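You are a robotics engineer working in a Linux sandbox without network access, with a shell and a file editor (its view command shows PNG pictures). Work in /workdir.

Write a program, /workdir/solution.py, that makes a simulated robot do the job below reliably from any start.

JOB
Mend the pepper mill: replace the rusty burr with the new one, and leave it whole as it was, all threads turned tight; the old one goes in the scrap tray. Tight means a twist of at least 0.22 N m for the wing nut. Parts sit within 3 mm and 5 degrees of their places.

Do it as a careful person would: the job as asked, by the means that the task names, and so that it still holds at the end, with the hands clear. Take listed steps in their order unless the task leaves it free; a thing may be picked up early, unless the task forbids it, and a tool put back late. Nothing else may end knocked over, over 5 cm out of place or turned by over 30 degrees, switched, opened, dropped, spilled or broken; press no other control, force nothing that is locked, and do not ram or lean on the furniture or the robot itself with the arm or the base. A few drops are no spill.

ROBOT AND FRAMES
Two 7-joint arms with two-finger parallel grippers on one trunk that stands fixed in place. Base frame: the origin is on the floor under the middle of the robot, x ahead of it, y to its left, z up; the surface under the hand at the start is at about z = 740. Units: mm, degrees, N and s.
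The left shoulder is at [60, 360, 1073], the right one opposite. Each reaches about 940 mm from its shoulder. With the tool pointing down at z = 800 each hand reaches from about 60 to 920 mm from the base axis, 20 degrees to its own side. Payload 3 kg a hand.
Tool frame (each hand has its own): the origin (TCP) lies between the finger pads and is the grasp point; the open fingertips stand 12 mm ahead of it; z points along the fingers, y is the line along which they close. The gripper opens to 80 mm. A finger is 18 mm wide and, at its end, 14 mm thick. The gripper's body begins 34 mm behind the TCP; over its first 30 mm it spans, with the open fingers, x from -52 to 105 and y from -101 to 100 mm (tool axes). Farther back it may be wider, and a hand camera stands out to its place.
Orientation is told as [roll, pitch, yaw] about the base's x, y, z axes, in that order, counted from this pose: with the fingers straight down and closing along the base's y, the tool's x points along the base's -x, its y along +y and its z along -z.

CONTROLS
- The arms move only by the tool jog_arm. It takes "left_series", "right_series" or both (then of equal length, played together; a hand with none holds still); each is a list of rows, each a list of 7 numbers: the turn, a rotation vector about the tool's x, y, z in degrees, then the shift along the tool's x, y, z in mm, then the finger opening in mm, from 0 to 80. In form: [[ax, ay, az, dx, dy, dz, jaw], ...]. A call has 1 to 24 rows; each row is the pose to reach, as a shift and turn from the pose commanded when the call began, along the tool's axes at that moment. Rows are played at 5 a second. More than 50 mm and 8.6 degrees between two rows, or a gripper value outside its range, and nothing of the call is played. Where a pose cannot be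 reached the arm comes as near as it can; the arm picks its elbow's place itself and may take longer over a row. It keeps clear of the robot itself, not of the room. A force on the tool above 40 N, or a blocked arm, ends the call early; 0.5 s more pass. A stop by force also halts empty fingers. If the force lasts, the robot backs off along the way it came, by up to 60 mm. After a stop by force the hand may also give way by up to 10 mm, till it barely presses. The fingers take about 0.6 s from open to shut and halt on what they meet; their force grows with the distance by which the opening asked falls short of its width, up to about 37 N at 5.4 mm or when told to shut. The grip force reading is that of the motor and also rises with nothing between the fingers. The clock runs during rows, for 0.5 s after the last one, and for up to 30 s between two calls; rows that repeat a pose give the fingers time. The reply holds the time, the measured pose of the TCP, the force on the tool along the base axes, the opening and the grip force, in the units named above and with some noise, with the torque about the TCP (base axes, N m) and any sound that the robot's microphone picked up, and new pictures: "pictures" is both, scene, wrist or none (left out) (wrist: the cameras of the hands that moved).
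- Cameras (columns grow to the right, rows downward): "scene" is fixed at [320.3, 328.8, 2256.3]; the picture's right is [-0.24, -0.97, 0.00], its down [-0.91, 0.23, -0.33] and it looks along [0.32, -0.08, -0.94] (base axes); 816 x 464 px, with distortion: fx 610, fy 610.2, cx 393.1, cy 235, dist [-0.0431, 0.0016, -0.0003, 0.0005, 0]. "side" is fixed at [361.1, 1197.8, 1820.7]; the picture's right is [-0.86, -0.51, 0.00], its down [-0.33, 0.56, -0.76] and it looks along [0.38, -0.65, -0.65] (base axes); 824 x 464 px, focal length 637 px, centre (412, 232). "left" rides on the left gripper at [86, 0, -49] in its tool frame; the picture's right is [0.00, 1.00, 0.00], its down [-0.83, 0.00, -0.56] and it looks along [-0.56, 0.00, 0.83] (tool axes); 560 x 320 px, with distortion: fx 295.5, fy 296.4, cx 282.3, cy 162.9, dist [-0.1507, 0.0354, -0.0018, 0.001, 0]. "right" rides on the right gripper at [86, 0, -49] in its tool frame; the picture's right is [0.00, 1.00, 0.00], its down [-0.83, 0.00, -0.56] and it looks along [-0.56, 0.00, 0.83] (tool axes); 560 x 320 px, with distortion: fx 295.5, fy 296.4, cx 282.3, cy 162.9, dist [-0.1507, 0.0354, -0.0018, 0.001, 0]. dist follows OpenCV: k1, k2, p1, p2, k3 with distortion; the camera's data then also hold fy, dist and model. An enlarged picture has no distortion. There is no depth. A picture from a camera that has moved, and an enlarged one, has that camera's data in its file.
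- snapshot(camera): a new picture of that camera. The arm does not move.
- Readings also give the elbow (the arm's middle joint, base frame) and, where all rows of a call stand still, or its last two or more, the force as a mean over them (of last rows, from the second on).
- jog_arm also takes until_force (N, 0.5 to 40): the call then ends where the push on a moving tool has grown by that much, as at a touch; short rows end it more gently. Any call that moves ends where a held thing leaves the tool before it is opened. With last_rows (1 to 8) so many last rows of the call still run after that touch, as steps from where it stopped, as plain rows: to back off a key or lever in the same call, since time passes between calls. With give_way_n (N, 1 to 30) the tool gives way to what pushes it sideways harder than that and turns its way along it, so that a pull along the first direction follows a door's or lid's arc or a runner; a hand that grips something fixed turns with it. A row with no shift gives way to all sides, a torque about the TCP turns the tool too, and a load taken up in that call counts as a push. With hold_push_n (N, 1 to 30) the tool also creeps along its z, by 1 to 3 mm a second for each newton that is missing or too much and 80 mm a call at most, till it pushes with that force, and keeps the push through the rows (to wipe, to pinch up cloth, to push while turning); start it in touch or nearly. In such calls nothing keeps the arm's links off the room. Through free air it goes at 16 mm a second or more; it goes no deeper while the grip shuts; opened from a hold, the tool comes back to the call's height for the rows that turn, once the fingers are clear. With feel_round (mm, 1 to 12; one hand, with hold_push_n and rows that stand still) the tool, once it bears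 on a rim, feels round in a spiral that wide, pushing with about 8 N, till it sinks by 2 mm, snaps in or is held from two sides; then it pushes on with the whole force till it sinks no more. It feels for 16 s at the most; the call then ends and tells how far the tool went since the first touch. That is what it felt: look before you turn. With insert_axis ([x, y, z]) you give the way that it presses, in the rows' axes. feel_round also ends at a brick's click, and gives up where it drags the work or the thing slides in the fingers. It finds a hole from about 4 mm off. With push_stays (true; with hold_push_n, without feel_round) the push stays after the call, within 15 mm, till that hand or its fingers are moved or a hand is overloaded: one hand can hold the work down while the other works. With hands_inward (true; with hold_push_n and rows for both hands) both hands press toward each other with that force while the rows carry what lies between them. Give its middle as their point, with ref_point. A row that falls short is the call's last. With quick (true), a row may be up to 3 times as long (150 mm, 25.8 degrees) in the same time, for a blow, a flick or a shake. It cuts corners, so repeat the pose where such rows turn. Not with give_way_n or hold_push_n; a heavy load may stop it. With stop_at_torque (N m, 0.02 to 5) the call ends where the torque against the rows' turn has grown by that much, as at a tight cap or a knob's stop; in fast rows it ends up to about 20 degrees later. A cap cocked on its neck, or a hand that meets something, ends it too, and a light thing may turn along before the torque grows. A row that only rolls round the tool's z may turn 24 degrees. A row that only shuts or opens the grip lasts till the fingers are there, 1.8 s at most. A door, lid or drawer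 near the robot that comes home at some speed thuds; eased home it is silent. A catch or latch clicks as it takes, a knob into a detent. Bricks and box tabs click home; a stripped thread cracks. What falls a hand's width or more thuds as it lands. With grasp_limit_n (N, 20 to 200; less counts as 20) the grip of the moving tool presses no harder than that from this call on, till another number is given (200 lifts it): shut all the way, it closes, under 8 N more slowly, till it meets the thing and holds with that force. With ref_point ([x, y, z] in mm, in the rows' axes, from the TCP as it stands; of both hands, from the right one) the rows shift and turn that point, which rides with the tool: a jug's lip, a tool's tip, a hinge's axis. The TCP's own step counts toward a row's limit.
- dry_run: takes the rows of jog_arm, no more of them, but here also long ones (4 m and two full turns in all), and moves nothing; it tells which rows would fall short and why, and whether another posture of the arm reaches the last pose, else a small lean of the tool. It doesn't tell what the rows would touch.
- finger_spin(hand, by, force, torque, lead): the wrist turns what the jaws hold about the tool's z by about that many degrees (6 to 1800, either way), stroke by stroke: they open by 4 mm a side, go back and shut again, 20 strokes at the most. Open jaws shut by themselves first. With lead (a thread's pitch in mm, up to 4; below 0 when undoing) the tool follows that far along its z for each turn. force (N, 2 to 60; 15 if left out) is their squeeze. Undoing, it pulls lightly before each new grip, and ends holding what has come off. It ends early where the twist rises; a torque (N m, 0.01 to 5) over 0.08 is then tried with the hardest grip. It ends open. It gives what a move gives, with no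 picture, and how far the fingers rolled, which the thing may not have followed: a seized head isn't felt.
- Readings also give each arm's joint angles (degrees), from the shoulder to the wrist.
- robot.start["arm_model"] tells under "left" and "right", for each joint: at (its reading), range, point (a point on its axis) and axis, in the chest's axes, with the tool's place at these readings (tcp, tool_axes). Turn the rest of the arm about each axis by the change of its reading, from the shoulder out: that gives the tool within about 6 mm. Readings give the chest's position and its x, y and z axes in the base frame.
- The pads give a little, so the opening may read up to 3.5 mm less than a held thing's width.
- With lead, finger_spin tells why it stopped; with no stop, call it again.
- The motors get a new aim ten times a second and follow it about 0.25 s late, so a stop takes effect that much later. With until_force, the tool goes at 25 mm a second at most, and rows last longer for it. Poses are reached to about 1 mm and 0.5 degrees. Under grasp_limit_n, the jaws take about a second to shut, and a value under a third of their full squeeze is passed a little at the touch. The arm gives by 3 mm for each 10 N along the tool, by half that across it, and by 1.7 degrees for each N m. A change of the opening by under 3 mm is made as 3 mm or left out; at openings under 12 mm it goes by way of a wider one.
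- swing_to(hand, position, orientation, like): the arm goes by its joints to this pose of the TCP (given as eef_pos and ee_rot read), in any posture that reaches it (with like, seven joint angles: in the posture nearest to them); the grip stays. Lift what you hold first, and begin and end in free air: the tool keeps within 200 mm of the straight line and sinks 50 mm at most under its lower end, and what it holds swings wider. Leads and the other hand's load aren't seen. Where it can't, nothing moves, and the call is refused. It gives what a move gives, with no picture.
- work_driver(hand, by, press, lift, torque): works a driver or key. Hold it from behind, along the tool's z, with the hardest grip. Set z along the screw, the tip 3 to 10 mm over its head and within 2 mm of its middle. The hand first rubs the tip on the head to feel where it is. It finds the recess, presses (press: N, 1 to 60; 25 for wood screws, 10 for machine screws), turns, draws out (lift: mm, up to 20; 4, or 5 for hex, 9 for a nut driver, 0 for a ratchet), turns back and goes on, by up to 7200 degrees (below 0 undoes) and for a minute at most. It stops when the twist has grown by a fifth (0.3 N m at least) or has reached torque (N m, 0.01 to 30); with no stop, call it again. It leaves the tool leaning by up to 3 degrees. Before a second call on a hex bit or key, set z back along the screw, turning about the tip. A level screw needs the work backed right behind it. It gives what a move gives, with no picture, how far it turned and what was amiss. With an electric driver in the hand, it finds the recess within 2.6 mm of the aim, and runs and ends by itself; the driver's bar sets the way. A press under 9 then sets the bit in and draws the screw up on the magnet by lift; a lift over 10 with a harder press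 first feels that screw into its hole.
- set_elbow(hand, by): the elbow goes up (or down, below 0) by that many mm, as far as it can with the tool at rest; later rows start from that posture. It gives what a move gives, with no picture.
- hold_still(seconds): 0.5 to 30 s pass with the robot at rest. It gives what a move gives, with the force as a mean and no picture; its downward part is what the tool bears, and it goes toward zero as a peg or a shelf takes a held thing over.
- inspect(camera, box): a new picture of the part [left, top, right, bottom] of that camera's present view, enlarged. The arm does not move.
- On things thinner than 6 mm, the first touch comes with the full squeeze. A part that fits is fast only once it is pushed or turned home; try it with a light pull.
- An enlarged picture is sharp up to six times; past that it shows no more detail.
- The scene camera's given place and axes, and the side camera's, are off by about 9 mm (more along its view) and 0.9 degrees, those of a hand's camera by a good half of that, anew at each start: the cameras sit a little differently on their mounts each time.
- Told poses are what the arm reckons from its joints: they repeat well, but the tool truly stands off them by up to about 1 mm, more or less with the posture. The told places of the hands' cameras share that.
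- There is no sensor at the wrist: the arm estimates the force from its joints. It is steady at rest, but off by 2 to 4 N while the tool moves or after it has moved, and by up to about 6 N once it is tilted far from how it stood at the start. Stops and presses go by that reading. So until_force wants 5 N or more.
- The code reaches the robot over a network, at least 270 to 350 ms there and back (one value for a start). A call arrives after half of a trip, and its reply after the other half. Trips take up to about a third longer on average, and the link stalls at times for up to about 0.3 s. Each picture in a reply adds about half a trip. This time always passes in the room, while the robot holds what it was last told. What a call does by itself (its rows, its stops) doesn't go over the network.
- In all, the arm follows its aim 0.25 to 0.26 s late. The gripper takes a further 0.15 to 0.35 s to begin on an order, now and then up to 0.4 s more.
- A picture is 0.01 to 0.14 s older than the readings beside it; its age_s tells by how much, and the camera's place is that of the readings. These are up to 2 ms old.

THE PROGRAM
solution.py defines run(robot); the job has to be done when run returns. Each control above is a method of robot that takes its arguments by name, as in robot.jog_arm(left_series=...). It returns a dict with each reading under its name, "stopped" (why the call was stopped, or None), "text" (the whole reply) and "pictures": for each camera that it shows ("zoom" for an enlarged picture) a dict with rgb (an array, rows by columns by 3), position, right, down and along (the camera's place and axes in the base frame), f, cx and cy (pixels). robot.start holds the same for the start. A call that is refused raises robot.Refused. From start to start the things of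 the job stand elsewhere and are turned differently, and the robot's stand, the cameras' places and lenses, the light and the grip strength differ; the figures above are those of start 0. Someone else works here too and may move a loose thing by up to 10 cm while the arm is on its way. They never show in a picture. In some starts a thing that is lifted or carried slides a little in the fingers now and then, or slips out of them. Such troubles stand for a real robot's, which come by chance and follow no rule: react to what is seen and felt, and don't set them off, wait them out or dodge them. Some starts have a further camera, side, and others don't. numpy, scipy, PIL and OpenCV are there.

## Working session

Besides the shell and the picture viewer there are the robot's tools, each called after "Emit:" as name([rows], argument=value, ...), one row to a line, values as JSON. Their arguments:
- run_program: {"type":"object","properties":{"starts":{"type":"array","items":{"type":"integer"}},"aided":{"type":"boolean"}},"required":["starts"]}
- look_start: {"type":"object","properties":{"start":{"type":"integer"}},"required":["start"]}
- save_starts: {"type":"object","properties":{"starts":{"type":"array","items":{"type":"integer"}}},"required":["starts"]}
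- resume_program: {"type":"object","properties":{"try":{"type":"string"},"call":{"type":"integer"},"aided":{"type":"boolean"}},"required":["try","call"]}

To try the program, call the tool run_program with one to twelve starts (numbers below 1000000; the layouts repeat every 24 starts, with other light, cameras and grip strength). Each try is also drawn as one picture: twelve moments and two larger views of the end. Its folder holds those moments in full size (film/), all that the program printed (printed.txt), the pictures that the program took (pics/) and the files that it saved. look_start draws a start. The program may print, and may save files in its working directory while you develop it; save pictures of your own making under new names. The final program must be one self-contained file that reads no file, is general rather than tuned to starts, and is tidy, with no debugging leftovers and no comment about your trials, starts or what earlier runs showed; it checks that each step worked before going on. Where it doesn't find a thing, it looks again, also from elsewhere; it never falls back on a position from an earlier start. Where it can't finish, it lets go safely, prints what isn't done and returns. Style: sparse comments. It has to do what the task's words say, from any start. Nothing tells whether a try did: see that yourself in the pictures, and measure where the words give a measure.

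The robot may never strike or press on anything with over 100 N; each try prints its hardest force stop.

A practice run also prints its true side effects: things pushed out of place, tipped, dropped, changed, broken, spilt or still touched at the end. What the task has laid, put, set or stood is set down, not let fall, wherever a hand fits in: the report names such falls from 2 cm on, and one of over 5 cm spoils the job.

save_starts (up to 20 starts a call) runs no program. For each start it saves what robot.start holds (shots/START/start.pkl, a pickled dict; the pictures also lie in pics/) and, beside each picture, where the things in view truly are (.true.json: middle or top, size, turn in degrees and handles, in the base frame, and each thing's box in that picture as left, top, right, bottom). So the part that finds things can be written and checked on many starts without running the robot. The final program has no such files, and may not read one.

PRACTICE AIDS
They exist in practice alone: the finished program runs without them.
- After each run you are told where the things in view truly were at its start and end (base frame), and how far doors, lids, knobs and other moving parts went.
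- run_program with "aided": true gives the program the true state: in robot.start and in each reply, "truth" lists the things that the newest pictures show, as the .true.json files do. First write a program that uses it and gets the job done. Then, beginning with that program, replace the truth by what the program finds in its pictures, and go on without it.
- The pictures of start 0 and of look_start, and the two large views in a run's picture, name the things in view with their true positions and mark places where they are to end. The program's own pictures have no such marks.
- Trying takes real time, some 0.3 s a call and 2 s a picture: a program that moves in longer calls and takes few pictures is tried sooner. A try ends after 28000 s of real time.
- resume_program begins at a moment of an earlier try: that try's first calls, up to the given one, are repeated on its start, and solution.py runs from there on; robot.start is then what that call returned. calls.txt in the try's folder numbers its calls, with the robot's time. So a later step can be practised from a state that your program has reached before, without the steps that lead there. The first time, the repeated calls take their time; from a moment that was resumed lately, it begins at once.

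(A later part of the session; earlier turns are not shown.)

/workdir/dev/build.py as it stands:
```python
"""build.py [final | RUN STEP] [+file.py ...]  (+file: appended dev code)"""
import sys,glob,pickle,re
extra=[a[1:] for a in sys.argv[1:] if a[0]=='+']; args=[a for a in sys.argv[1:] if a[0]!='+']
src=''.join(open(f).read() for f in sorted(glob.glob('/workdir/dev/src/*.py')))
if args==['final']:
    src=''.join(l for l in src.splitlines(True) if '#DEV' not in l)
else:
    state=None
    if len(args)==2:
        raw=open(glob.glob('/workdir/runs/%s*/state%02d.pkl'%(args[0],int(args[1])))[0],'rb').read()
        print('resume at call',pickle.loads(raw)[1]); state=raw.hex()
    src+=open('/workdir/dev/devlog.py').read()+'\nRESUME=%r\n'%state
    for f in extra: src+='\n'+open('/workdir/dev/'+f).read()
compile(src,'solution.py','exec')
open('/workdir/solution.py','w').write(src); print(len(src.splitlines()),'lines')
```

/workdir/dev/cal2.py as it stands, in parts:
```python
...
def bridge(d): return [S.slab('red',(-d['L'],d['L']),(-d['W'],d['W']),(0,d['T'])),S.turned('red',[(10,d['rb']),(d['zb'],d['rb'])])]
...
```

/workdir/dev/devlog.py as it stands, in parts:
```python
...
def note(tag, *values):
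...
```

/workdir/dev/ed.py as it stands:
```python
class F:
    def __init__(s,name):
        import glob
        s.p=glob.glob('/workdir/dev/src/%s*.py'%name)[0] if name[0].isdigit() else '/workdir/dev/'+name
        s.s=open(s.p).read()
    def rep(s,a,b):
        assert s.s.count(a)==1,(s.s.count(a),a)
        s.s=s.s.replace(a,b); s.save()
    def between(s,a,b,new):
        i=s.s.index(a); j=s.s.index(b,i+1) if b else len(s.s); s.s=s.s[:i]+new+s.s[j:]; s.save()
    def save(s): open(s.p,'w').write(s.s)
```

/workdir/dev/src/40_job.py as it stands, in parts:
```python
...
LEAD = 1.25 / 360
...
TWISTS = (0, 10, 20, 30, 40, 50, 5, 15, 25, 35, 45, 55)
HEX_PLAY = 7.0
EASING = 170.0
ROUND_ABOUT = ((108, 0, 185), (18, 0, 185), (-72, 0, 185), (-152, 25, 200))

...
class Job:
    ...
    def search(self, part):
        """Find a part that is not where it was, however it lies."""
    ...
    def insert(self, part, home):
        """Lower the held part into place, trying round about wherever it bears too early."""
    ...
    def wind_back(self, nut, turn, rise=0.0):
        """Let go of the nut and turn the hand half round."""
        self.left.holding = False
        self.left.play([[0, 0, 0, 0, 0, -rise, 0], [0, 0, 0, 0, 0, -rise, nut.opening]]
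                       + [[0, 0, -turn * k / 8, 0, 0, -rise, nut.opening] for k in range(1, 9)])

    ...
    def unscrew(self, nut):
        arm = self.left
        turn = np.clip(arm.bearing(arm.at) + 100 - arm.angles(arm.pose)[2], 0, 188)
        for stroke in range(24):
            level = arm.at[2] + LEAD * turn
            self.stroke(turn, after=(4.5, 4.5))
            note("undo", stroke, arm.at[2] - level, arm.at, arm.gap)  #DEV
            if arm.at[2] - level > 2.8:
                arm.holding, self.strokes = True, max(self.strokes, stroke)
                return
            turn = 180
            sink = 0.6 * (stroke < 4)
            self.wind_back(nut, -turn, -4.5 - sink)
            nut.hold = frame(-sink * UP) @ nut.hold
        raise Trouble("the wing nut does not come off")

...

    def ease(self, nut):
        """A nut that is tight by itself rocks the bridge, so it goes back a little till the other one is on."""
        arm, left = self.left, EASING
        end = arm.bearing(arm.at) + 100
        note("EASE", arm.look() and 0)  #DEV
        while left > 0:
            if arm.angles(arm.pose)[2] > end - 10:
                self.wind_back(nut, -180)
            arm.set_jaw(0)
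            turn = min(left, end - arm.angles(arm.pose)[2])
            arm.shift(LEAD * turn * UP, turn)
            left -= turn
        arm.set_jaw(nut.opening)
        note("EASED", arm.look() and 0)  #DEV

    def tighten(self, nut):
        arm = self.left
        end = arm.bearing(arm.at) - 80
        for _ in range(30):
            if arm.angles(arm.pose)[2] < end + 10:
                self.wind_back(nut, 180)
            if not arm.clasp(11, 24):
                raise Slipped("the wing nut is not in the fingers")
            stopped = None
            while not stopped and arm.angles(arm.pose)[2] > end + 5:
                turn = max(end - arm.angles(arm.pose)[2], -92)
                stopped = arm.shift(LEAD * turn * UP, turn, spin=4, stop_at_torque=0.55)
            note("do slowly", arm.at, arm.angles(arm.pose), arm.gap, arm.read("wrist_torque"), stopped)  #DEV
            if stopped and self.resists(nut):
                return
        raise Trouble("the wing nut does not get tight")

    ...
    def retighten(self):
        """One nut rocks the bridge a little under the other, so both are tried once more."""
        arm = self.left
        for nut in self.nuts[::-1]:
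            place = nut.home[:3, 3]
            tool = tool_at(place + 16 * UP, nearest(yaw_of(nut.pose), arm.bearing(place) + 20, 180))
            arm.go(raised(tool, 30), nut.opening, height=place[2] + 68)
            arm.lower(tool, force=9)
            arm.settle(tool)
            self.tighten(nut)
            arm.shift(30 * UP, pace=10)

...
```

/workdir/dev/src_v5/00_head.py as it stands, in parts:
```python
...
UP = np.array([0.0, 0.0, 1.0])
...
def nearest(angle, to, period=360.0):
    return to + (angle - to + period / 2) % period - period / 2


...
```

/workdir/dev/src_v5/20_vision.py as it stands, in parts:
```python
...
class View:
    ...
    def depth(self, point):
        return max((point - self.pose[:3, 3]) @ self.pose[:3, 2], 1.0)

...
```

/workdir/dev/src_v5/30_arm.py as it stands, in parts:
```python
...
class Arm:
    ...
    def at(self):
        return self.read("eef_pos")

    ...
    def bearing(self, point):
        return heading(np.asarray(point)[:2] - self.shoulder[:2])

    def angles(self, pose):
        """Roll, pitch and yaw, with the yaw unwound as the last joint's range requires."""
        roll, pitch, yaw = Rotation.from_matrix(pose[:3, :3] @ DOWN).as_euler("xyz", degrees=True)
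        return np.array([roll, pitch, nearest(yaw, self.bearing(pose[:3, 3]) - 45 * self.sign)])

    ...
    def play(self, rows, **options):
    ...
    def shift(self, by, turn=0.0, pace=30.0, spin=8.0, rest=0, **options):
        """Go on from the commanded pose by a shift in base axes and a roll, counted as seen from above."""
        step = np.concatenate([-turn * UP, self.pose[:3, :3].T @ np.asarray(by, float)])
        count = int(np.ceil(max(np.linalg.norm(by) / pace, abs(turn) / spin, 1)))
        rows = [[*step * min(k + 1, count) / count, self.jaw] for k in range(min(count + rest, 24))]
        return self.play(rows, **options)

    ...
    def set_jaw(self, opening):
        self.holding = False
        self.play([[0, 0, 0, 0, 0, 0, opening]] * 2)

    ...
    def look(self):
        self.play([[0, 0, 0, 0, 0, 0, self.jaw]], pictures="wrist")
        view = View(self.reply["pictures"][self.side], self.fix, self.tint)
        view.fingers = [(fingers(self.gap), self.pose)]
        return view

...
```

```bash
cd /workdir && sed -n 120,142p runs/047_start53/trace.txt | cut -c1-230; awk '$1>=120 && $1<=142' runs/047_start53/log.txt | cut -c1-400; for s in 53 54 48 49; do echo "## $s"; a=$(grep -n " EASE " runs/047_start$s/log.txt | head -1 | awk -F: '{print $2}' | awk '{print $1}'); sed -n "$((a-3)),$((a+8))p" runs/047_start$s/trace.txt | cut -c1-150; done
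```

```text
120 327.8 jog_arm l [799.8, 60.4, 900.8] [0.0, -0.2, -102.1] F[1.0, 0.2, 0.2] T[-0.22, 0.28, 0.09] gap 43.9  J[2, 73, 54, 41, -51, 81, -67]
121 331.3 jog_arm l [799.6, 58.8, 901.6] [-0.1, 0.6, 78.1] F[5.2, -5.5, -7.1] T[-0.09, 0.13, 0.04] gap 15.2  J[6, 69, 41, 43, -38, 77, 111]
122 334.8 jog_arm l [800.4, 59.9, 902.5] [-0.1, -0.2, -102.6] F[-0.1, -0.6, 0.1] T[-0.03, 0.22, 0.09] gap 44.2  J[2, 75, 57, 40, -55, 82, -68]
123 338.2 jog_arm l [799.7, 58.3, 902.0] [0.2, 0.3, 77.9] F[2.8, -3.8, -6.7] T[-0.37, 0.22, 0.13] gap 15.2  J[6, 69, 41, 42, -38, 78, 110]
124 341.5 jog_arm l [800.1, 61.2, 902.3] [0.0, -0.1, -102.6] F[-0.6, -0.3, 0.3] T[-0.06, 0.11, 0.16] gap 44.2  J[2, 74, 56, 41, -54, 82, -67]
125 345.1 jog_arm l [799.6, 58.4, 902.9] [0.0, 0.6, 78.1] F[4.5, -6.0, -7.4] T[-0.23, 0.12, 0.18] gap 15.2  J[5, 70, 44, 43, -41, 78, 111]
126 348.5 jog_arm l [800.1, 61.1, 902.3] [-0.2, -0.2, -102.4] F[1.3, -0.8, 0.4] T[-0.02, 0.28, 0.23] gap 44.2  J[2, 74, 55, 41, -52, 82, -68]
127 352.0 jog_arm l [799.7, 58.5, 903.5] [-0.1, 0.7, 78.1] F[5.2, -6.1, -7.3] T[-0.21, 0.16, 0.19] gap 15.2  J[5, 69, 43, 43, -40, 78, 111]
128 355.1 jog_arm l [799.8, 61.3, 904.1] [0.2, -0.4, -102.5] F[0.9, 0.0, 1.0] T[-0.18, 0.29, -0.01] gap 44.2  J[1, 74, 58, 42, -56, 82, -67]
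129 358.8 jog_arm l [799.6, 59.3, 907.5] [-0.2, 0.3, 77.9] F[1.0, -3.6, -0.9] T[-0.08, 0.27, -0.01] gap 14.9  J[6, 69, 42, 43, -39, 78, 111]
130 362.0 jog_arm l [800.6, 60.3, 904.7] [0.0, -0.1, -102.7] F[0.6, 0.2, 0.4] T[-0.16, 0.25, 0.07] gap 43.9  J[2, 74, 57, 40, -54, 82, -68]
131 364.5 jog_arm l [803.0, 49.6, 905.7] [0.5, -1.3, -42.6] F[2.3, -3.3, 1.6] T[0.03, -0.03, -0.29] gap 24.8 stopped in row 6 (left hand): the force on the tool passed its limit at 46 N (the readings are from after the  J[5, 72, 4
132 366.6 jog_arm l [803.1, 49.4, 905.8] [0.6, -1.2, -42.7] F[-1.0, 0.4, 0.9] T[-0.22, 0.03, 0.14] gap 44.6  J[6, 73, 49, 38, -48, 80, -9]
133 367.9 jog_arm l [800.9, 49.6, 919.7] [-0.2, -1.8, -42.9] F[5.0, -2.4, 1.0] T[-0.13, 0.1, -0.05] gap 44.6 stopped in row 3 (left hand): the force on the tool passed its limit at 40 N (the readings are from after the  J[4, 71, 5
134 369.0 jog_arm l [800.8, 49.7, 919.7] [-0.2, -1.8, -42.9] F[4.6, -2.2, 1.4] T[-0.11, 0.11, -0.04] gap 44.6  J[4, 71, 50, 42, -47, 79, -8]
135 372.0 jog_arm l [735.6, 85.4, 999.6] [0.1, 15.5, -21.8] F[0.3, 0.0, 0.0] T[0.01, 0.11, -0.02] gap 44.6  J[6, 64, 47, 36, -38, 105, 10]
136 373.0 jog_arm l [735.4, 84.9, 999.5] [0.1, 15.5, -21.9] F[0.5, 0.0, 0.8] T[0.0, 0.17, -0.07] gap 44.6  J[6, 64, 47, 36, -38, 105, 10]
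137 376.5 jog_arm l [799.6, 82.0, 999.2] [0.1, 0.0, -102.2] F[-0.3, 1.6, 1.5] T[-0.3, 0.14, 0.12] gap 44.6  J[2, 66, 54, 38, -48, 89, -70]
138 377.6 jog_arm l [799.3, 82.1, 998.9] [0.1, 0.0, -102.1] F[0.8, -0.2, 1.1] T[-0.02, 0.13, 0.11] gap 44.6  J[2, 66, 54, 38, -48, 89, -70]
139 384.6 jog_arm l [795.6, 72.7, 995.2] [-0.3, 0.2, -22.5] F[0.8, 0.1, 1.0] T[-0.12, 0.15, 0.18] gap 44.6  J[5, 64, 45, 38, -39, 87, 9]
140 388.2 jog_arm l [797.9, 60.7, 966.3] [-0.2, 0.1, 56.9] F[-0.2, 0.6, 0.8] T[-0.2, 0.15, -0.04] gap 44.6  J[8, 66, 39, 38, -35, 84, 88]
141 389.3 jog_arm l [798.2, 60.6, 965.4] [-0.2, 0.1, 56.8] F[-0.3, 1.1, -0.1] T[-0.22, 0.16, -0.03] gap 44.6  J[8, 66, 39, 38, -35, 84, 88]
142 390.8 jog_arm l [799.4, 60.4, 940.1] [-0.3, 0.7, 57.3] F[-0.2, 0.9, 0.6] T[-0.15, 0.17, 0.15] gap 44.6  J[6, 68, 44, 40, -39, 82, 90]
 121  331.3 undo 8 0.18 [799.6  58.8 901.6] 15.20
 123  338.2 undo 9 -1.12 [799.7  58.3 902. ] 15.20
 125  345.1 undo 10 -0.02 [799.6  58.4 902.9] 15.20
 127  352.0 undo 11 0.58 [799.7  58.5 903.5] 15.20
 129  358.8 undo 12 2.77 [799.6  59.3 907.5] 14.90
 131  364.5 STOP stopped in row 6 (left hand): the force on the tool passed its limit at 46 N (the readings are from after the stop); the commanded pose is now the measured one
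 131  364.5 SLIPPED wing nut [803.3 49.5 892.1 | 0.5 -1.3 -42.6]
 133  367.9 STOP stopped in row 3 (left hand): the force on the tool passed its limit at 40 N (the readings are from after the stop); the commanded pose is now the measured one
 134  369.0       truth wing nut (800.0, 60.0, 900.0) 57.00 0 (889.0, 910.0)
 138  377.6 examine wing nut [799.9 59.8 889.6 | 0.3 -0.4 -123.0] 0.77 0.81 [799.6  59.8 890.5] 0.51 889.51
 138  377.6 grip wing nut [799.9 59.8 889.6 | -0.3 0.4 57.0] 10.67
 141  389.3 sighted wing nut [799.7 59.7 889.6 | -0.3 0.4 57.0] 0.85 [799.9 59.8 889.6 | -0.3 0.4 57.0]
## 53
353 898.7 jog_arm l [799.8, 59.6, 898.0] [0.0, 0.0, -25.9] F[1.2, -0.7, 1.5] T[-0.06, 0.2, 0.49] gap 15.5 stopped in row 5 (left hand): the torque gre
354 900.2 jog_arm l [799.7, 59.6, 898.0] [0.0, 0.0, -27.4] F[2.5, -1.2, 0.8] T[-0.15, 0.17, 1.1] gap 15.8  J[-135, -80, 109, 40, 69, 86, -20]
355 901.8 jog_arm l [799.8, 59.7, 898.0] [0.0, 0.0, -29.4] F[-0.6, -1.1, 1.3] T[-0.15, 0.13, 0.14] gap 43.9  J[-136, -80, 109, 40, 69, 86, -22]
356 902.9 jog_arm l [799.7, 59.6, 898.0] [0.0, 0.0, -29.4] F[-0.6, -1.0, 1.3] T[-0.15, 0.14, 0.14] gap 43.9  J[-136, -80, 109, 40, 69, 86, -22]
357 904.8 jog_arm l [799.7, 59.6, 898.0] [0.1, 0.0, -28.1] F[0.7, -1.4, 0.2] T[-0.09, 0.08, 0.9] gap 16.2  J[-135, -80, 109, 40, 69, 86, -21]
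358 908.4 jog_arm l [799.7, 59.7, 900.1] [0.0, 0.0, 76.3] F[1.7, 0.5, 3.1] T[-0.18, 0.34, -0.14] gap 14.5  J[-135, -81, 105, 40, 72, 87, 83]
359 911.7 jog_arm l [799.5, 59.3, 898.6] [0.0, -0.2, -104.0] F[0.4, 0.8, 0.1] T[-0.24, 0.19, 0.08] gap 44.6  J[-136, -79, 112, 40, 66, 85, -97]
360 913.4 jog_arm l [799.8, 60.0, 898.5] [0.0, -0.2, -103.6] F[2.7, 0.0, 1.4] T[-0.26, 0.18, -0.02] gap 14.9  J[-136, -79, 112, 40, 66, 85, -96]
361 915.8 jog_arm l [799.5, 60.0, 898.7] [-0.1, -0.2, -39.7] F[0.2, 0.1, -0.2] T[-0.02, 0.12, 0.07] gap 14.9  J[-135, -80, 109, 41, 69, 86, -33]
362 917.5 jog_arm l [799.5, 60.0, 898.7] [-0.1, -0.2, -39.7] F[-0.1, 0.3, -0.6] T[-0.01, 0.12, 0.11] gap 43.6  J[-135, -80, 109, 41, 69, 86, -33]
363 918.5 jog_arm l [799.5, 60.0, 898.7] [-0.1, -0.2, -39.7] F[-0.1, 0.4, -0.5] T[-0.02, 0.11, 0.11] gap 43.6  J[-135, -80, 109, 41, 69, 86, -33]
364 920.4 jog_arm l [799.5, 60.0, 898.7] [-0.1, -0.2, -39.7] F[-0.1, 0.4, -0.5] T[-0.01, 0.12, 0.11] gap 57.8  J[-135, -80, 109, 41, 69, 86, -33]
## 54
346 855.0 jog_arm l [799.9, 58.7, 897.2] [0.3, 0.1, -28.8] F[5.0, -1.4, 1.1] T[-0.05, 0.15, 0.67] gap 16.2  J[-136, -80, 109, 40, 69, 86, -22]
347 856.4 jog_arm l [799.9, 58.7, 897.2] [0.2, 0.1, -31.8] F[0.9, -2.1, 2.0] T[0.04, -0.47, 0.71] gap 16.2  J[-136, -80, 109, 40, 69, 86, -24]
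348 858.9 jog_arm l [800.0, 58.7, 897.1] [0.2, 0.0, -31.2] F[-0.9, -1.5, 0.7] T[0.11, -0.03, -0.02] gap 43.9  J[-136, -80, 109, 40, 69, 86, -24]
349 859.9 jog_arm l [800.0, 58.7, 897.1] [0.2, 0.0, -31.2] F[-1.0, -1.4, 0.5] T[0.1, -0.04, -0.02] gap 43.9  J[-136, -80, 109, 40, 69, 86, -24]
350 861.7 jog_arm l [800.0, 58.7, 897.0] [0.2, 0.1, -30.7] F[-0.6, -2.6, 1.1] T[0.15, -0.11, 0.23] gap 15.8  J[-136, -80, 109, 40, 69, 86, -23]
351 865.4 jog_arm l [800.0, 58.8, 899.0] [0.0, -0.2, 75.3] F[0.7, 0.3, 3.4] T[-0.13, 0.08, -0.23] gap 15.3  J[-135, -81, 106, 39, 72, 87, 82]
352 868.4 jog_arm l [800.1, 58.5, 897.0] [-0.2, 0.3, -104.8] F[-0.9, -2.1, 0.3] T[0.17, -0.1, -0.12] gap 44.3  J[-137, -79, 112, 38, 66, 86, -97]
353 870.0 jog_arm l [799.9, 58.5, 896.7] [-0.1, 0.2, -104.5] F[-3.2, -0.2, 2.8] T[-0.1, -0.16, -0.22] gap 15.5  J[-136, -79, 112, 39, 66, 85, -97]
354 872.5 jog_arm l [800.2, 58.5, 896.9] [0.1, 0.2, -43.1] F[-0.7, 0.5, 1.5] T[0.01, -0.02, -0.11] gap 15.5  J[-136, -80, 110, 38, 68, 86, -35]
355 874.2 jog_arm l [800.2, 58.5, 896.9] [0.1, 0.2, -43.2] F[-0.4, -0.5, 1.4] T[0.04, -0.01, -0.07] gap 44.5  J[-136, -80, 110, 39, 68, 86, -35]
356 875.2 jog_arm l [800.2, 58.5, 896.9] [0.1, 0.2, -43.2] F[-0.4, -0.4, 1.2] T[0.03, -0.02, -0.07] gap 44.5  J[-136, -80, 110, 39, 68, 86, -35]
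357 877.0 jog_arm l [800.2, 58.5, 896.9] [0.1, 0.2, -43.2] F[-0.3, -0.4, 1.3] T[0.03, -0.01, -0.07] gap 58.6  J[-136, -80, 110, 39, 68, 86, -35]
## 48
345 856.8 jog_arm l [799.6, 59.3, 898.0] [0.5, -0.2, 38.3] F[2.2, 1.5, 0.4] T[-0.36, -0.06, 0.79] gap 15.2  J[-136, -81, 106, 39, 71, 87, 46]
346 858.2 jog_arm l [799.8, 59.5, 898.1] [0.6, -0.3, 36.3] F[2.2, 1.0, 1.2] T[-0.27, 0.11, 1.18] gap 15.6  J[-136, -81, 106, 39, 71, 87, 44]
347 859.9 jog_arm l [799.8, 59.5, 898.1] [0.4, -0.2, 34.2] F[0.9, 0.5, 0.7] T[-0.01, 0.34, -0.1] gap 43.7  J[-136, -81, 107, 39, 71, 87, 41]
348 860.9 jog_arm l [799.8, 59.5, 898.1] [0.4, -0.2, 34.2] F[1.0, 0.6, 0.7] T[-0.02, 0.35, -0.1] gap 43.7  J[-136, -81, 107, 39, 71, 87, 41]
349 863.2 jog_arm l [799.8, 59.6, 898.0] [0.3, -0.2, 35.6] F[1.5, 1.0, 0.4] T[-0.24, 0.21, 0.78] gap 16.0  J[-135, -81, 106, 39, 71, 87, 43]
350 865.2 jog_arm l [799.6, 58.8, 898.4] [0.2, -0.4, 76.4] F[-0.7, 2.9, 1.5] T[-0.28, -0.03, -0.07] gap 14.4  J[-135, -81, 105, 39, 72, 88, 84]
351 868.4 jog_arm l [799.1, 58.7, 898.2] [0.0, 0.1, -104.3] F[-1.1, 2.8, 0.0] T[-0.24, 0.13, -0.09] gap 44.5  J[-136, -79, 112, 40, 66, 85, -97]
352 870.5 jog_arm l [799.6, 58.9, 897.7] [0.1, 0.2, -103.9] F[1.1, 1.5, 0.3] T[-0.37, 0.01, 0.0] gap 14.4  J[-136, -79, 112, 40, 66, 85, -96]
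353 874.5 jog_arm l [800.4, 59.7, 898.4] [0.3, -0.3, 24.3] F[3.9, 1.7, 1.3] T[-0.2, -0.06, -0.02] gap 14.4  J[-135, -81, 107, 39, 71, 87, 32]
354 876.5 jog_arm l [800.4, 59.7, 898.5] [0.3, -0.3, 24.4] F[-0.8, 0.6, 1.2] T[-0.15, -0.04, -0.05] gap 44.5  J[-135, -81, 107, 39, 71, 87, 32]
355 877.5 jog_arm l [800.4, 59.8, 898.4] [0.3, -0.3, 24.4] F[-0.8, 0.5, 1.3] T[-0.15, -0.04, -0.05] gap 44.5  J[-135, -81, 107, 39, 71, 87, 32]
356 879.4 jog_arm l [800.4, 59.8, 898.4] [0.3, -0.3, 24.4] F[-0.8, 0.7, 1.3] T[-0.17, -0.04, -0.05] gap 58.5  J[-135, -81, 107, 39, 71, 87, 32]
## 49
340 861.5 jog_arm l [799.6, 59.9, 896.5] [-0.2, 0.2, 9.9] F[0.9, -1.8, 0.5] T[0.25, 0.07, 0.75] gap 15.7  J[-136, -80, 108, 40, 70, 86, 17]
341 863.0 jog_arm l [799.6, 59.9, 896.6] [-0.1, 0.2, 7.7] F[0.7, -2.1, 1.1] T[0.18, -0.13, 1.29] gap 16.4  J[-135, -80, 108, 40, 70, 86, 15]
342 864.7 jog_arm l [799.6, 59.9, 896.6] [-0.1, 0.1, 5.6] F[-0.9, -2.2, -0.2] T[0.31, 0.0, 0.0] gap 44.4  J[-136, -80, 108, 40, 70, 86, 13]
343 865.7 jog_arm l [799.6, 59.9, 896.6] [-0.1, 0.1, 5.6] F[-1.0, -2.2, -0.3] T[0.32, 0.0, 0.0] gap 44.4  J[-136, -80, 108, 40, 70, 86, 13]
344 867.5 jog_arm l [799.7, 59.9, 896.6] [-0.1, 0.1, 7.0] F[-0.6, -1.6, 1.0] T[0.16, -0.1, 0.76] gap 16.8  J[-135, -80, 108, 40, 70, 86, 14]
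345 870.2 jog_arm l [799.9, 59.8, 897.6] [0.2, 0.2, 76.6] F[1.7, -3.2, 5.2] T[0.18, 0.04, -0.16] gap 14.7  J[-136, -81, 106, 39, 72, 87, 84]
346 873.2 jog_arm l [800.2, 59.3, 897.4] [-0.3, -0.1, -104.2] F[-0.2, -1.4, 0.3] T[0.23, 0.0, -0.06] gap 43.8  J[-137, -79, 112, 39, 66, 85, -96]
347 874.9 jog_arm l [799.7, 59.5, 896.3] [-0.3, -0.1, -103.7] F[-2.5, 0.1, 1.1] T[0.22, -0.03, -0.07] gap 15.0  J[-136, -79, 112, 39, 66, 85, -96]
348 878.3 jog_arm l [799.9, 59.7, 896.6] [-0.1, 0.1, -4.2] F[-0.6, 0.2, 1.8] T[-0.1, -0.1, -0.04] gap 15.0  J[-136, -80, 108, 40, 70, 86, 3]
349 880.0 jog_arm l [799.9, 59.7, 896.6] [-0.1, 0.1, -4.3] F[-0.9, 0.1, 1.5] T[-0.09, -0.1, -0.06] gap 43.8  J[-136, -80, 108, 40, 70, 86, 3]
350 881.1 jog_arm l [799.9, 59.7, 896.6] [-0.1, 0.1, -4.3] F[-0.7, 0.1, 1.4] T[-0.09, -0.09, -0.06] gap 43.8  J[-136, -80, 108, 40, 70, 86, 3]
351 883.0 jog_arm l [799.9, 59.7, 896.6] [-0.1, 0.1, -4.3] F[-0.9, 0.1, 1.4] T[-0.1, -0.11, -0.06] gap 57.7  J[-136, -80, 108, 40, 70, 86, 3]
```

```bash
cd /workdir && sed -n 143,156p runs/047_start53/trace.txt | cut -c1-150; awk '$1>=142 && $1<=160' runs/047_start53/log.txt | cut -c1-200; echo; awk '$1>=60 && $1<=130' runs/047_start53/log.txt | grep -E "undo|clasp|truth wing" | cut -c1-200; python - <<'E'
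import glob,re,collections
vals=[];last=[];cnt=collections.Counter()
for f in glob.glob('/workdir/runs/04[0-7]*/log.txt'):
    seq=[]
    for l in open(f):
        m=re.search(r' undo (\d+) (\S+) ',l)
        if m:
            k,v=int(m[1]),float(m[2])
            if v>2.8: last.append(v); cnt[k]+=1
            else: vals.append((v,k,f[14:28]))
import numpy as np
print(len(vals),sorted(vals)[-15:]); print(len(last),sorted(last)[:20],np.median(last)); print(cnt)
E
```

```text
143 394.6 jog_arm l [800.2, 60.0, 906.1] [-0.5, 0.4, 57.3] F[0.5, 1.1, 0.8] T[-0.18, 0.14, 0.12] gap 44.6  J[5, 69, 42, 43, -40, 78, 90]
144 395.9 jog_arm l [799.3, 59.4, 904.8] [-0.5, 0.3, 56.8] F[0.2, -0.1, 0.9] T[-0.05, 0.25, 0.2] gap 44.6  J[5, 69, 42, 44, -40, 77, 90]
145 397.2 jog_arm l [800.0, 60.3, 906.0] [-0.1, 0.1, 56.8] F[0.2, 0.7, 0.2] T[-0.2, 0.08, 0.11] gap 44.6  J[6, 69, 42, 42, -40, 78, 90]
146 398.4 jog_arm l [799.3, 59.5, 905.7] [-0.2, 0.8, 57.3] F[0.1, 0.5, -0.1] T[-0.12, 0.21, 0.14] gap 44.6  J[5, 69, 42, 43, -39, 78, 90]
147 400.1 jog_arm l [799.7, 59.4, 905.6] [-0.3, 0.8, 57.3] F[0.5, 0.1, 0.5] T[-0.12, 0.27, 0.12] gap 15.8  J[5, 69, 42, 42, -39, 78, 90]
148 403.2 jog_arm l [799.7, 59.1, 911.0] [-0.3, 0.8, 77.7] F[0.8, -0.1, 0.1] T[0.0, 0.23, 0.01] gap 14.5  J[6, 68, 40, 43, -36, 77, 110]
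149 404.6 jog_arm l [799.6, 59.7, 930.1] [-0.3, 0.8, 77.7] F[0.6, 1.3, -0.7] T[-0.21, 0.2, -0.05] gap 14.5  J[6, 67, 40, 42, -36, 79, 110]
150 409.1 jog_arm l [637.9, 389.6, 798.3] [0.4, 0.2, 13.1] F[0.6, 1.1, 0.4] T[-0.19, 0.23, 0.18] gap 14.5  J[-53, 47, 50, 116, -55, 44, 45]
151 410.2 jog_arm l [637.9, 389.3, 798.0] [0.4, 0.2, 13.1] F[0.0, 0.8, 0.3] T[-0.19, 0.14, 0.16] gap 14.5  J[-53, 47, 50, 116, -55, 44, 45]
152 411.6 jog_arm l [639.4, 389.4, 777.3] [-0.5, 0.0, 13.1] F[-0.7, 0.2, 0.3] T[-0.11, 0.11, 0.11] gap 14.5  J[-52, 50, 48, 115, -56, 42, 45]
153 414.9 jog_arm l [640.4, 389.6, 757.2] [-0.5, 0.0, 13.1] F[0.3, 0.7, 0.2] T[-0.16, 0.13, 0.17] gap 14.5 stopped in row 12 (left hand): the force on
154 416.5 jog_arm l [640.4, 389.6, 757.1] [-0.5, 0.0, 12.8] F[0.2, 0.2, 1.7] T[-0.11, 0.15, 0.14] gap 14.5 stopped in row 3 (left hand): the force on 
155 418.2 jog_arm l [640.5, 389.6, 757.1] [-0.5, 0.0, 12.8] F[0.5, 0.2, 1.3] T[-0.11, 0.14, 0.14] gap 44.6  J[-50, 52, 46, 114, -58, 41, 46]
156 420.0 jog_arm l [639.9, 389.2, 792.0] [-0.5, 0.0, 12.8] F[0.5, 0.7, 0.2] T[-0.07, 0.14, -0.08] gap 44.6  J[-52, 48, 49, 116, -54, 43, 44]
 147  400.1 clasp wing nut 15.80 T[799.7 59.4 905.6 | -0.3 0.8 57.3] T[799.7 59.8 905.6 | -0.3 0.4 57.0]
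 148  403.2 undo 0 5.33 [799.7  59.1 911. ] 14.50
 151  410.2       truth wing nut (638.0, 390.0, 791.0) -8.00 1 (781.0, 802.0)
 151  410.2 hold wing nut T[0.0 0.5 16.6 | -0.4 -0.0 -0.0] 0.58 [0.1 -0.6 -16.5 | 0.8 0.2 -180.0] [-0.0 -0.4 -15.7 | 0.4 0.2 180.0]
 154  416.5 set down wing nut -0.23
 157  421.1 ===== 4 take off the bridge
 159  425.7       truth wing nut (641.0, 390.0, 750.0) -8.00 0 (740.0, 761.0)
 159  425.7 place for bridge [629.7 249.8 740.8 | 0.0 0.0 -90.9]
 159  425.7 grip bridge [799.7 119.8 872.8 | 0.0 0.0 -90.0] 2.00

  60  149.3 clasp wing nut 15.50 T[800.0 179.5 898.7 | 0.0 0.1 -90.2] T[799.9 180.4 898.8 | 0.0 0.0 -90.0]
  61  152.4 undo 0 0.49 [799.9 179.8 899.8] 15.50
  63  159.3 undo 1 0.08 [799.9 179.6 900.2] 15.50
  65  166.2 undo 2 -0.02 [799.9 179.9 899.6] 15.80
  67  173.0 undo 3 0.08 [800.  179.4 899.6] 15.80
  69  179.7 undo 4 0.17 [799.6 179.3 899.8] 15.80
  71  186.6 undo 5 0.08 [800.  179.6 900.5] 15.80
  73  193.4 undo 6 0.27 [800.  179.8 900.9] 15.80
  75  200.3 undo 7 0.27 [799.8 179.8 901.3] 16.20
  77  207.2 undo 8 -0.23 [800.  179.7 902.6] 15.80
  79  214.0 undo 9 -0.22 [800.1 179.8 902.7] 15.80
  81  220.7 undo 10 -0.12 [799.8 179.5 903.3] 15.80
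  83  227.6 undo 11 0.98 [799.7 179.8 904.2] 15.80
  85  234.5 undo 12 4.97 [799.5 179.6 909.3] 15.80
  88  241.6       truth wing nut (639.0, 469.0, 790.0) 19.00 0 (780.0, 801.0)
  96  256.5       truth wing nut (640.0, 470.0, 750.0) 19.00 0 (740.0, 761.0)
 104  272.8 clasp wing nut 15.50 T[799.6 60.8 898.6 | 0.2 -0.4 -89.2] T[799.8 60.4 898.8 | 0.0 0.0 -89.1]
 105  275.9 undo 0 0.52 [799.6  58.6 899.7] 15.50
 107  283.2 undo 1 0.07 [799.4  58.7 899.3] 15.50
 109  290.1 undo 2 0.38 [799.6  58.7 899.5] 15.80
 111  296.8 undo 3 0.77 [799.6  58.8 899.5] 15.80
 113  303.5 undo 4 0.58 [799.8  59.3 900.1] 14.90
 115  310.2 undo 5 0.27 [799.6  58.5 900.3] 14.90
 117  317.2 undo 6 0.08 [799.5  58.1 900.6] 14.90
 119  324.3 undo 7 0.67 [799.7  58.7 901.5] 14.90
 121  331.3 undo 8 0.18 [799.6  58.8 901.6] 15.20
 123  338.2 undo 9 -1.12 [799.7  58.3 902. ] 15.20
 125  345.1 undo 10 -0.02 [799.6  58.4 902.9] 15.20
 127  352.0 undo 11 0.58 [799.7  58.5 903.5] 15.20
 129  358.8 undo 12 2.77 [799.6  59.3 907.5] 14.90
1360 [(1.17, 9, '043_start56/lo'), (1.17, 11, '044_start71/lo'), (1.18, 3, '043_start56/lo'), (1.27, 4, '047_start54/lo'), (1.27, 5, '042_start65/lo'), (1.27, 8, '043_start49/lo'), (1.27, 10, '042_start64/lo'), (1.38, 1, '043_start48/lo'), (1.38, 6, '043_start54/lo'), (1.38, 10, '042_start69/lo'), (1.38, 10, '043_start48/lo'), (1.38, 10, '047_start51/lo'), (1.48, 10, '047_start55/lo'), (2.77, 12, '041_start17/lo'), (2.77, 12, '047_start53/lo')]
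113 [3.08, 3.08, 3.08, 3.38, 3.38, 3.38, 3.48, 3.48, 3.48, 3.57, 3.67, 3.68, 3.77, 3.77, 3.78, 3.88, 3.88, 3.88, 3.98, 3.98] 4.38
Counter({12: 110, 0: 1, 14: 1, 13: 1})
```

```bash
cd /workdir && cat > /tmp/e.py <<'E'
import sys; sys.path.insert(0,'/workdir/dev')
from ed import F
f=F('40')
f.between('''    def ease(self, nut):''','''    def tighten(self, nut):''','''    def ease(self, nut):
        """A nut that is tight by itself rocks the bridge, so it goes back a little till the other one is on."""
        arm, left = self.left, EASING
        note("EASE", arm.look() and 0)  #DEV
        end, yaw = arm.bearing(arm.at) + 100, arm.angles(arm.pose)[2]
        self.wind_back(nut, nearest(yaw + WING_PLAY, end - 90, 180) - yaw)
        while left > 0:
            turn = min(left, end - arm.angles(arm.pose)[2])
            left -= turn
            arm.set_jaw(0)
            arm.shift(LEAD * turn * UP, turn)
            if left > 0:
                self.wind_back(nut, -180)
        note("EASED", arm.look() and 0)  #DEV

''')
f.rep('''HEX_PLAY = 7.0
EASING = 170.0
''','''HEX_PLAY, WING_PLAY, EASING = 7.0, 60.0, 153.0
''')
f.rep('''        """Let go of the nut and turn the hand half round."""
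        self.left.holding = False
        self.left.play([[0, 0, 0, 0, 0, -rise, 0], [0, 0, 0, 0, 0, -rise, nut.opening]]
''','''        """Let go of the nut and turn the hand by itself."""
        self.left.holding = False
        self.left.play([[0, 0, 0, 0, 0, -rise, self.left.jaw], [0, 0, 0, 0, 0, -rise, nut.opening]]
''')
f.rep("if arm.at[2] - level > 2.8:","if arm.at[2] - level > 2.1:")
f.rep('''        """One nut rocks the bridge a little under the other, so both are tried once more."""''','''        """Tighten the nuts in turn, now that both bear on the bridge."""''')
E
python /tmp/e.py
python dev/build.py +depth.py
```

```text
1823 lines
```

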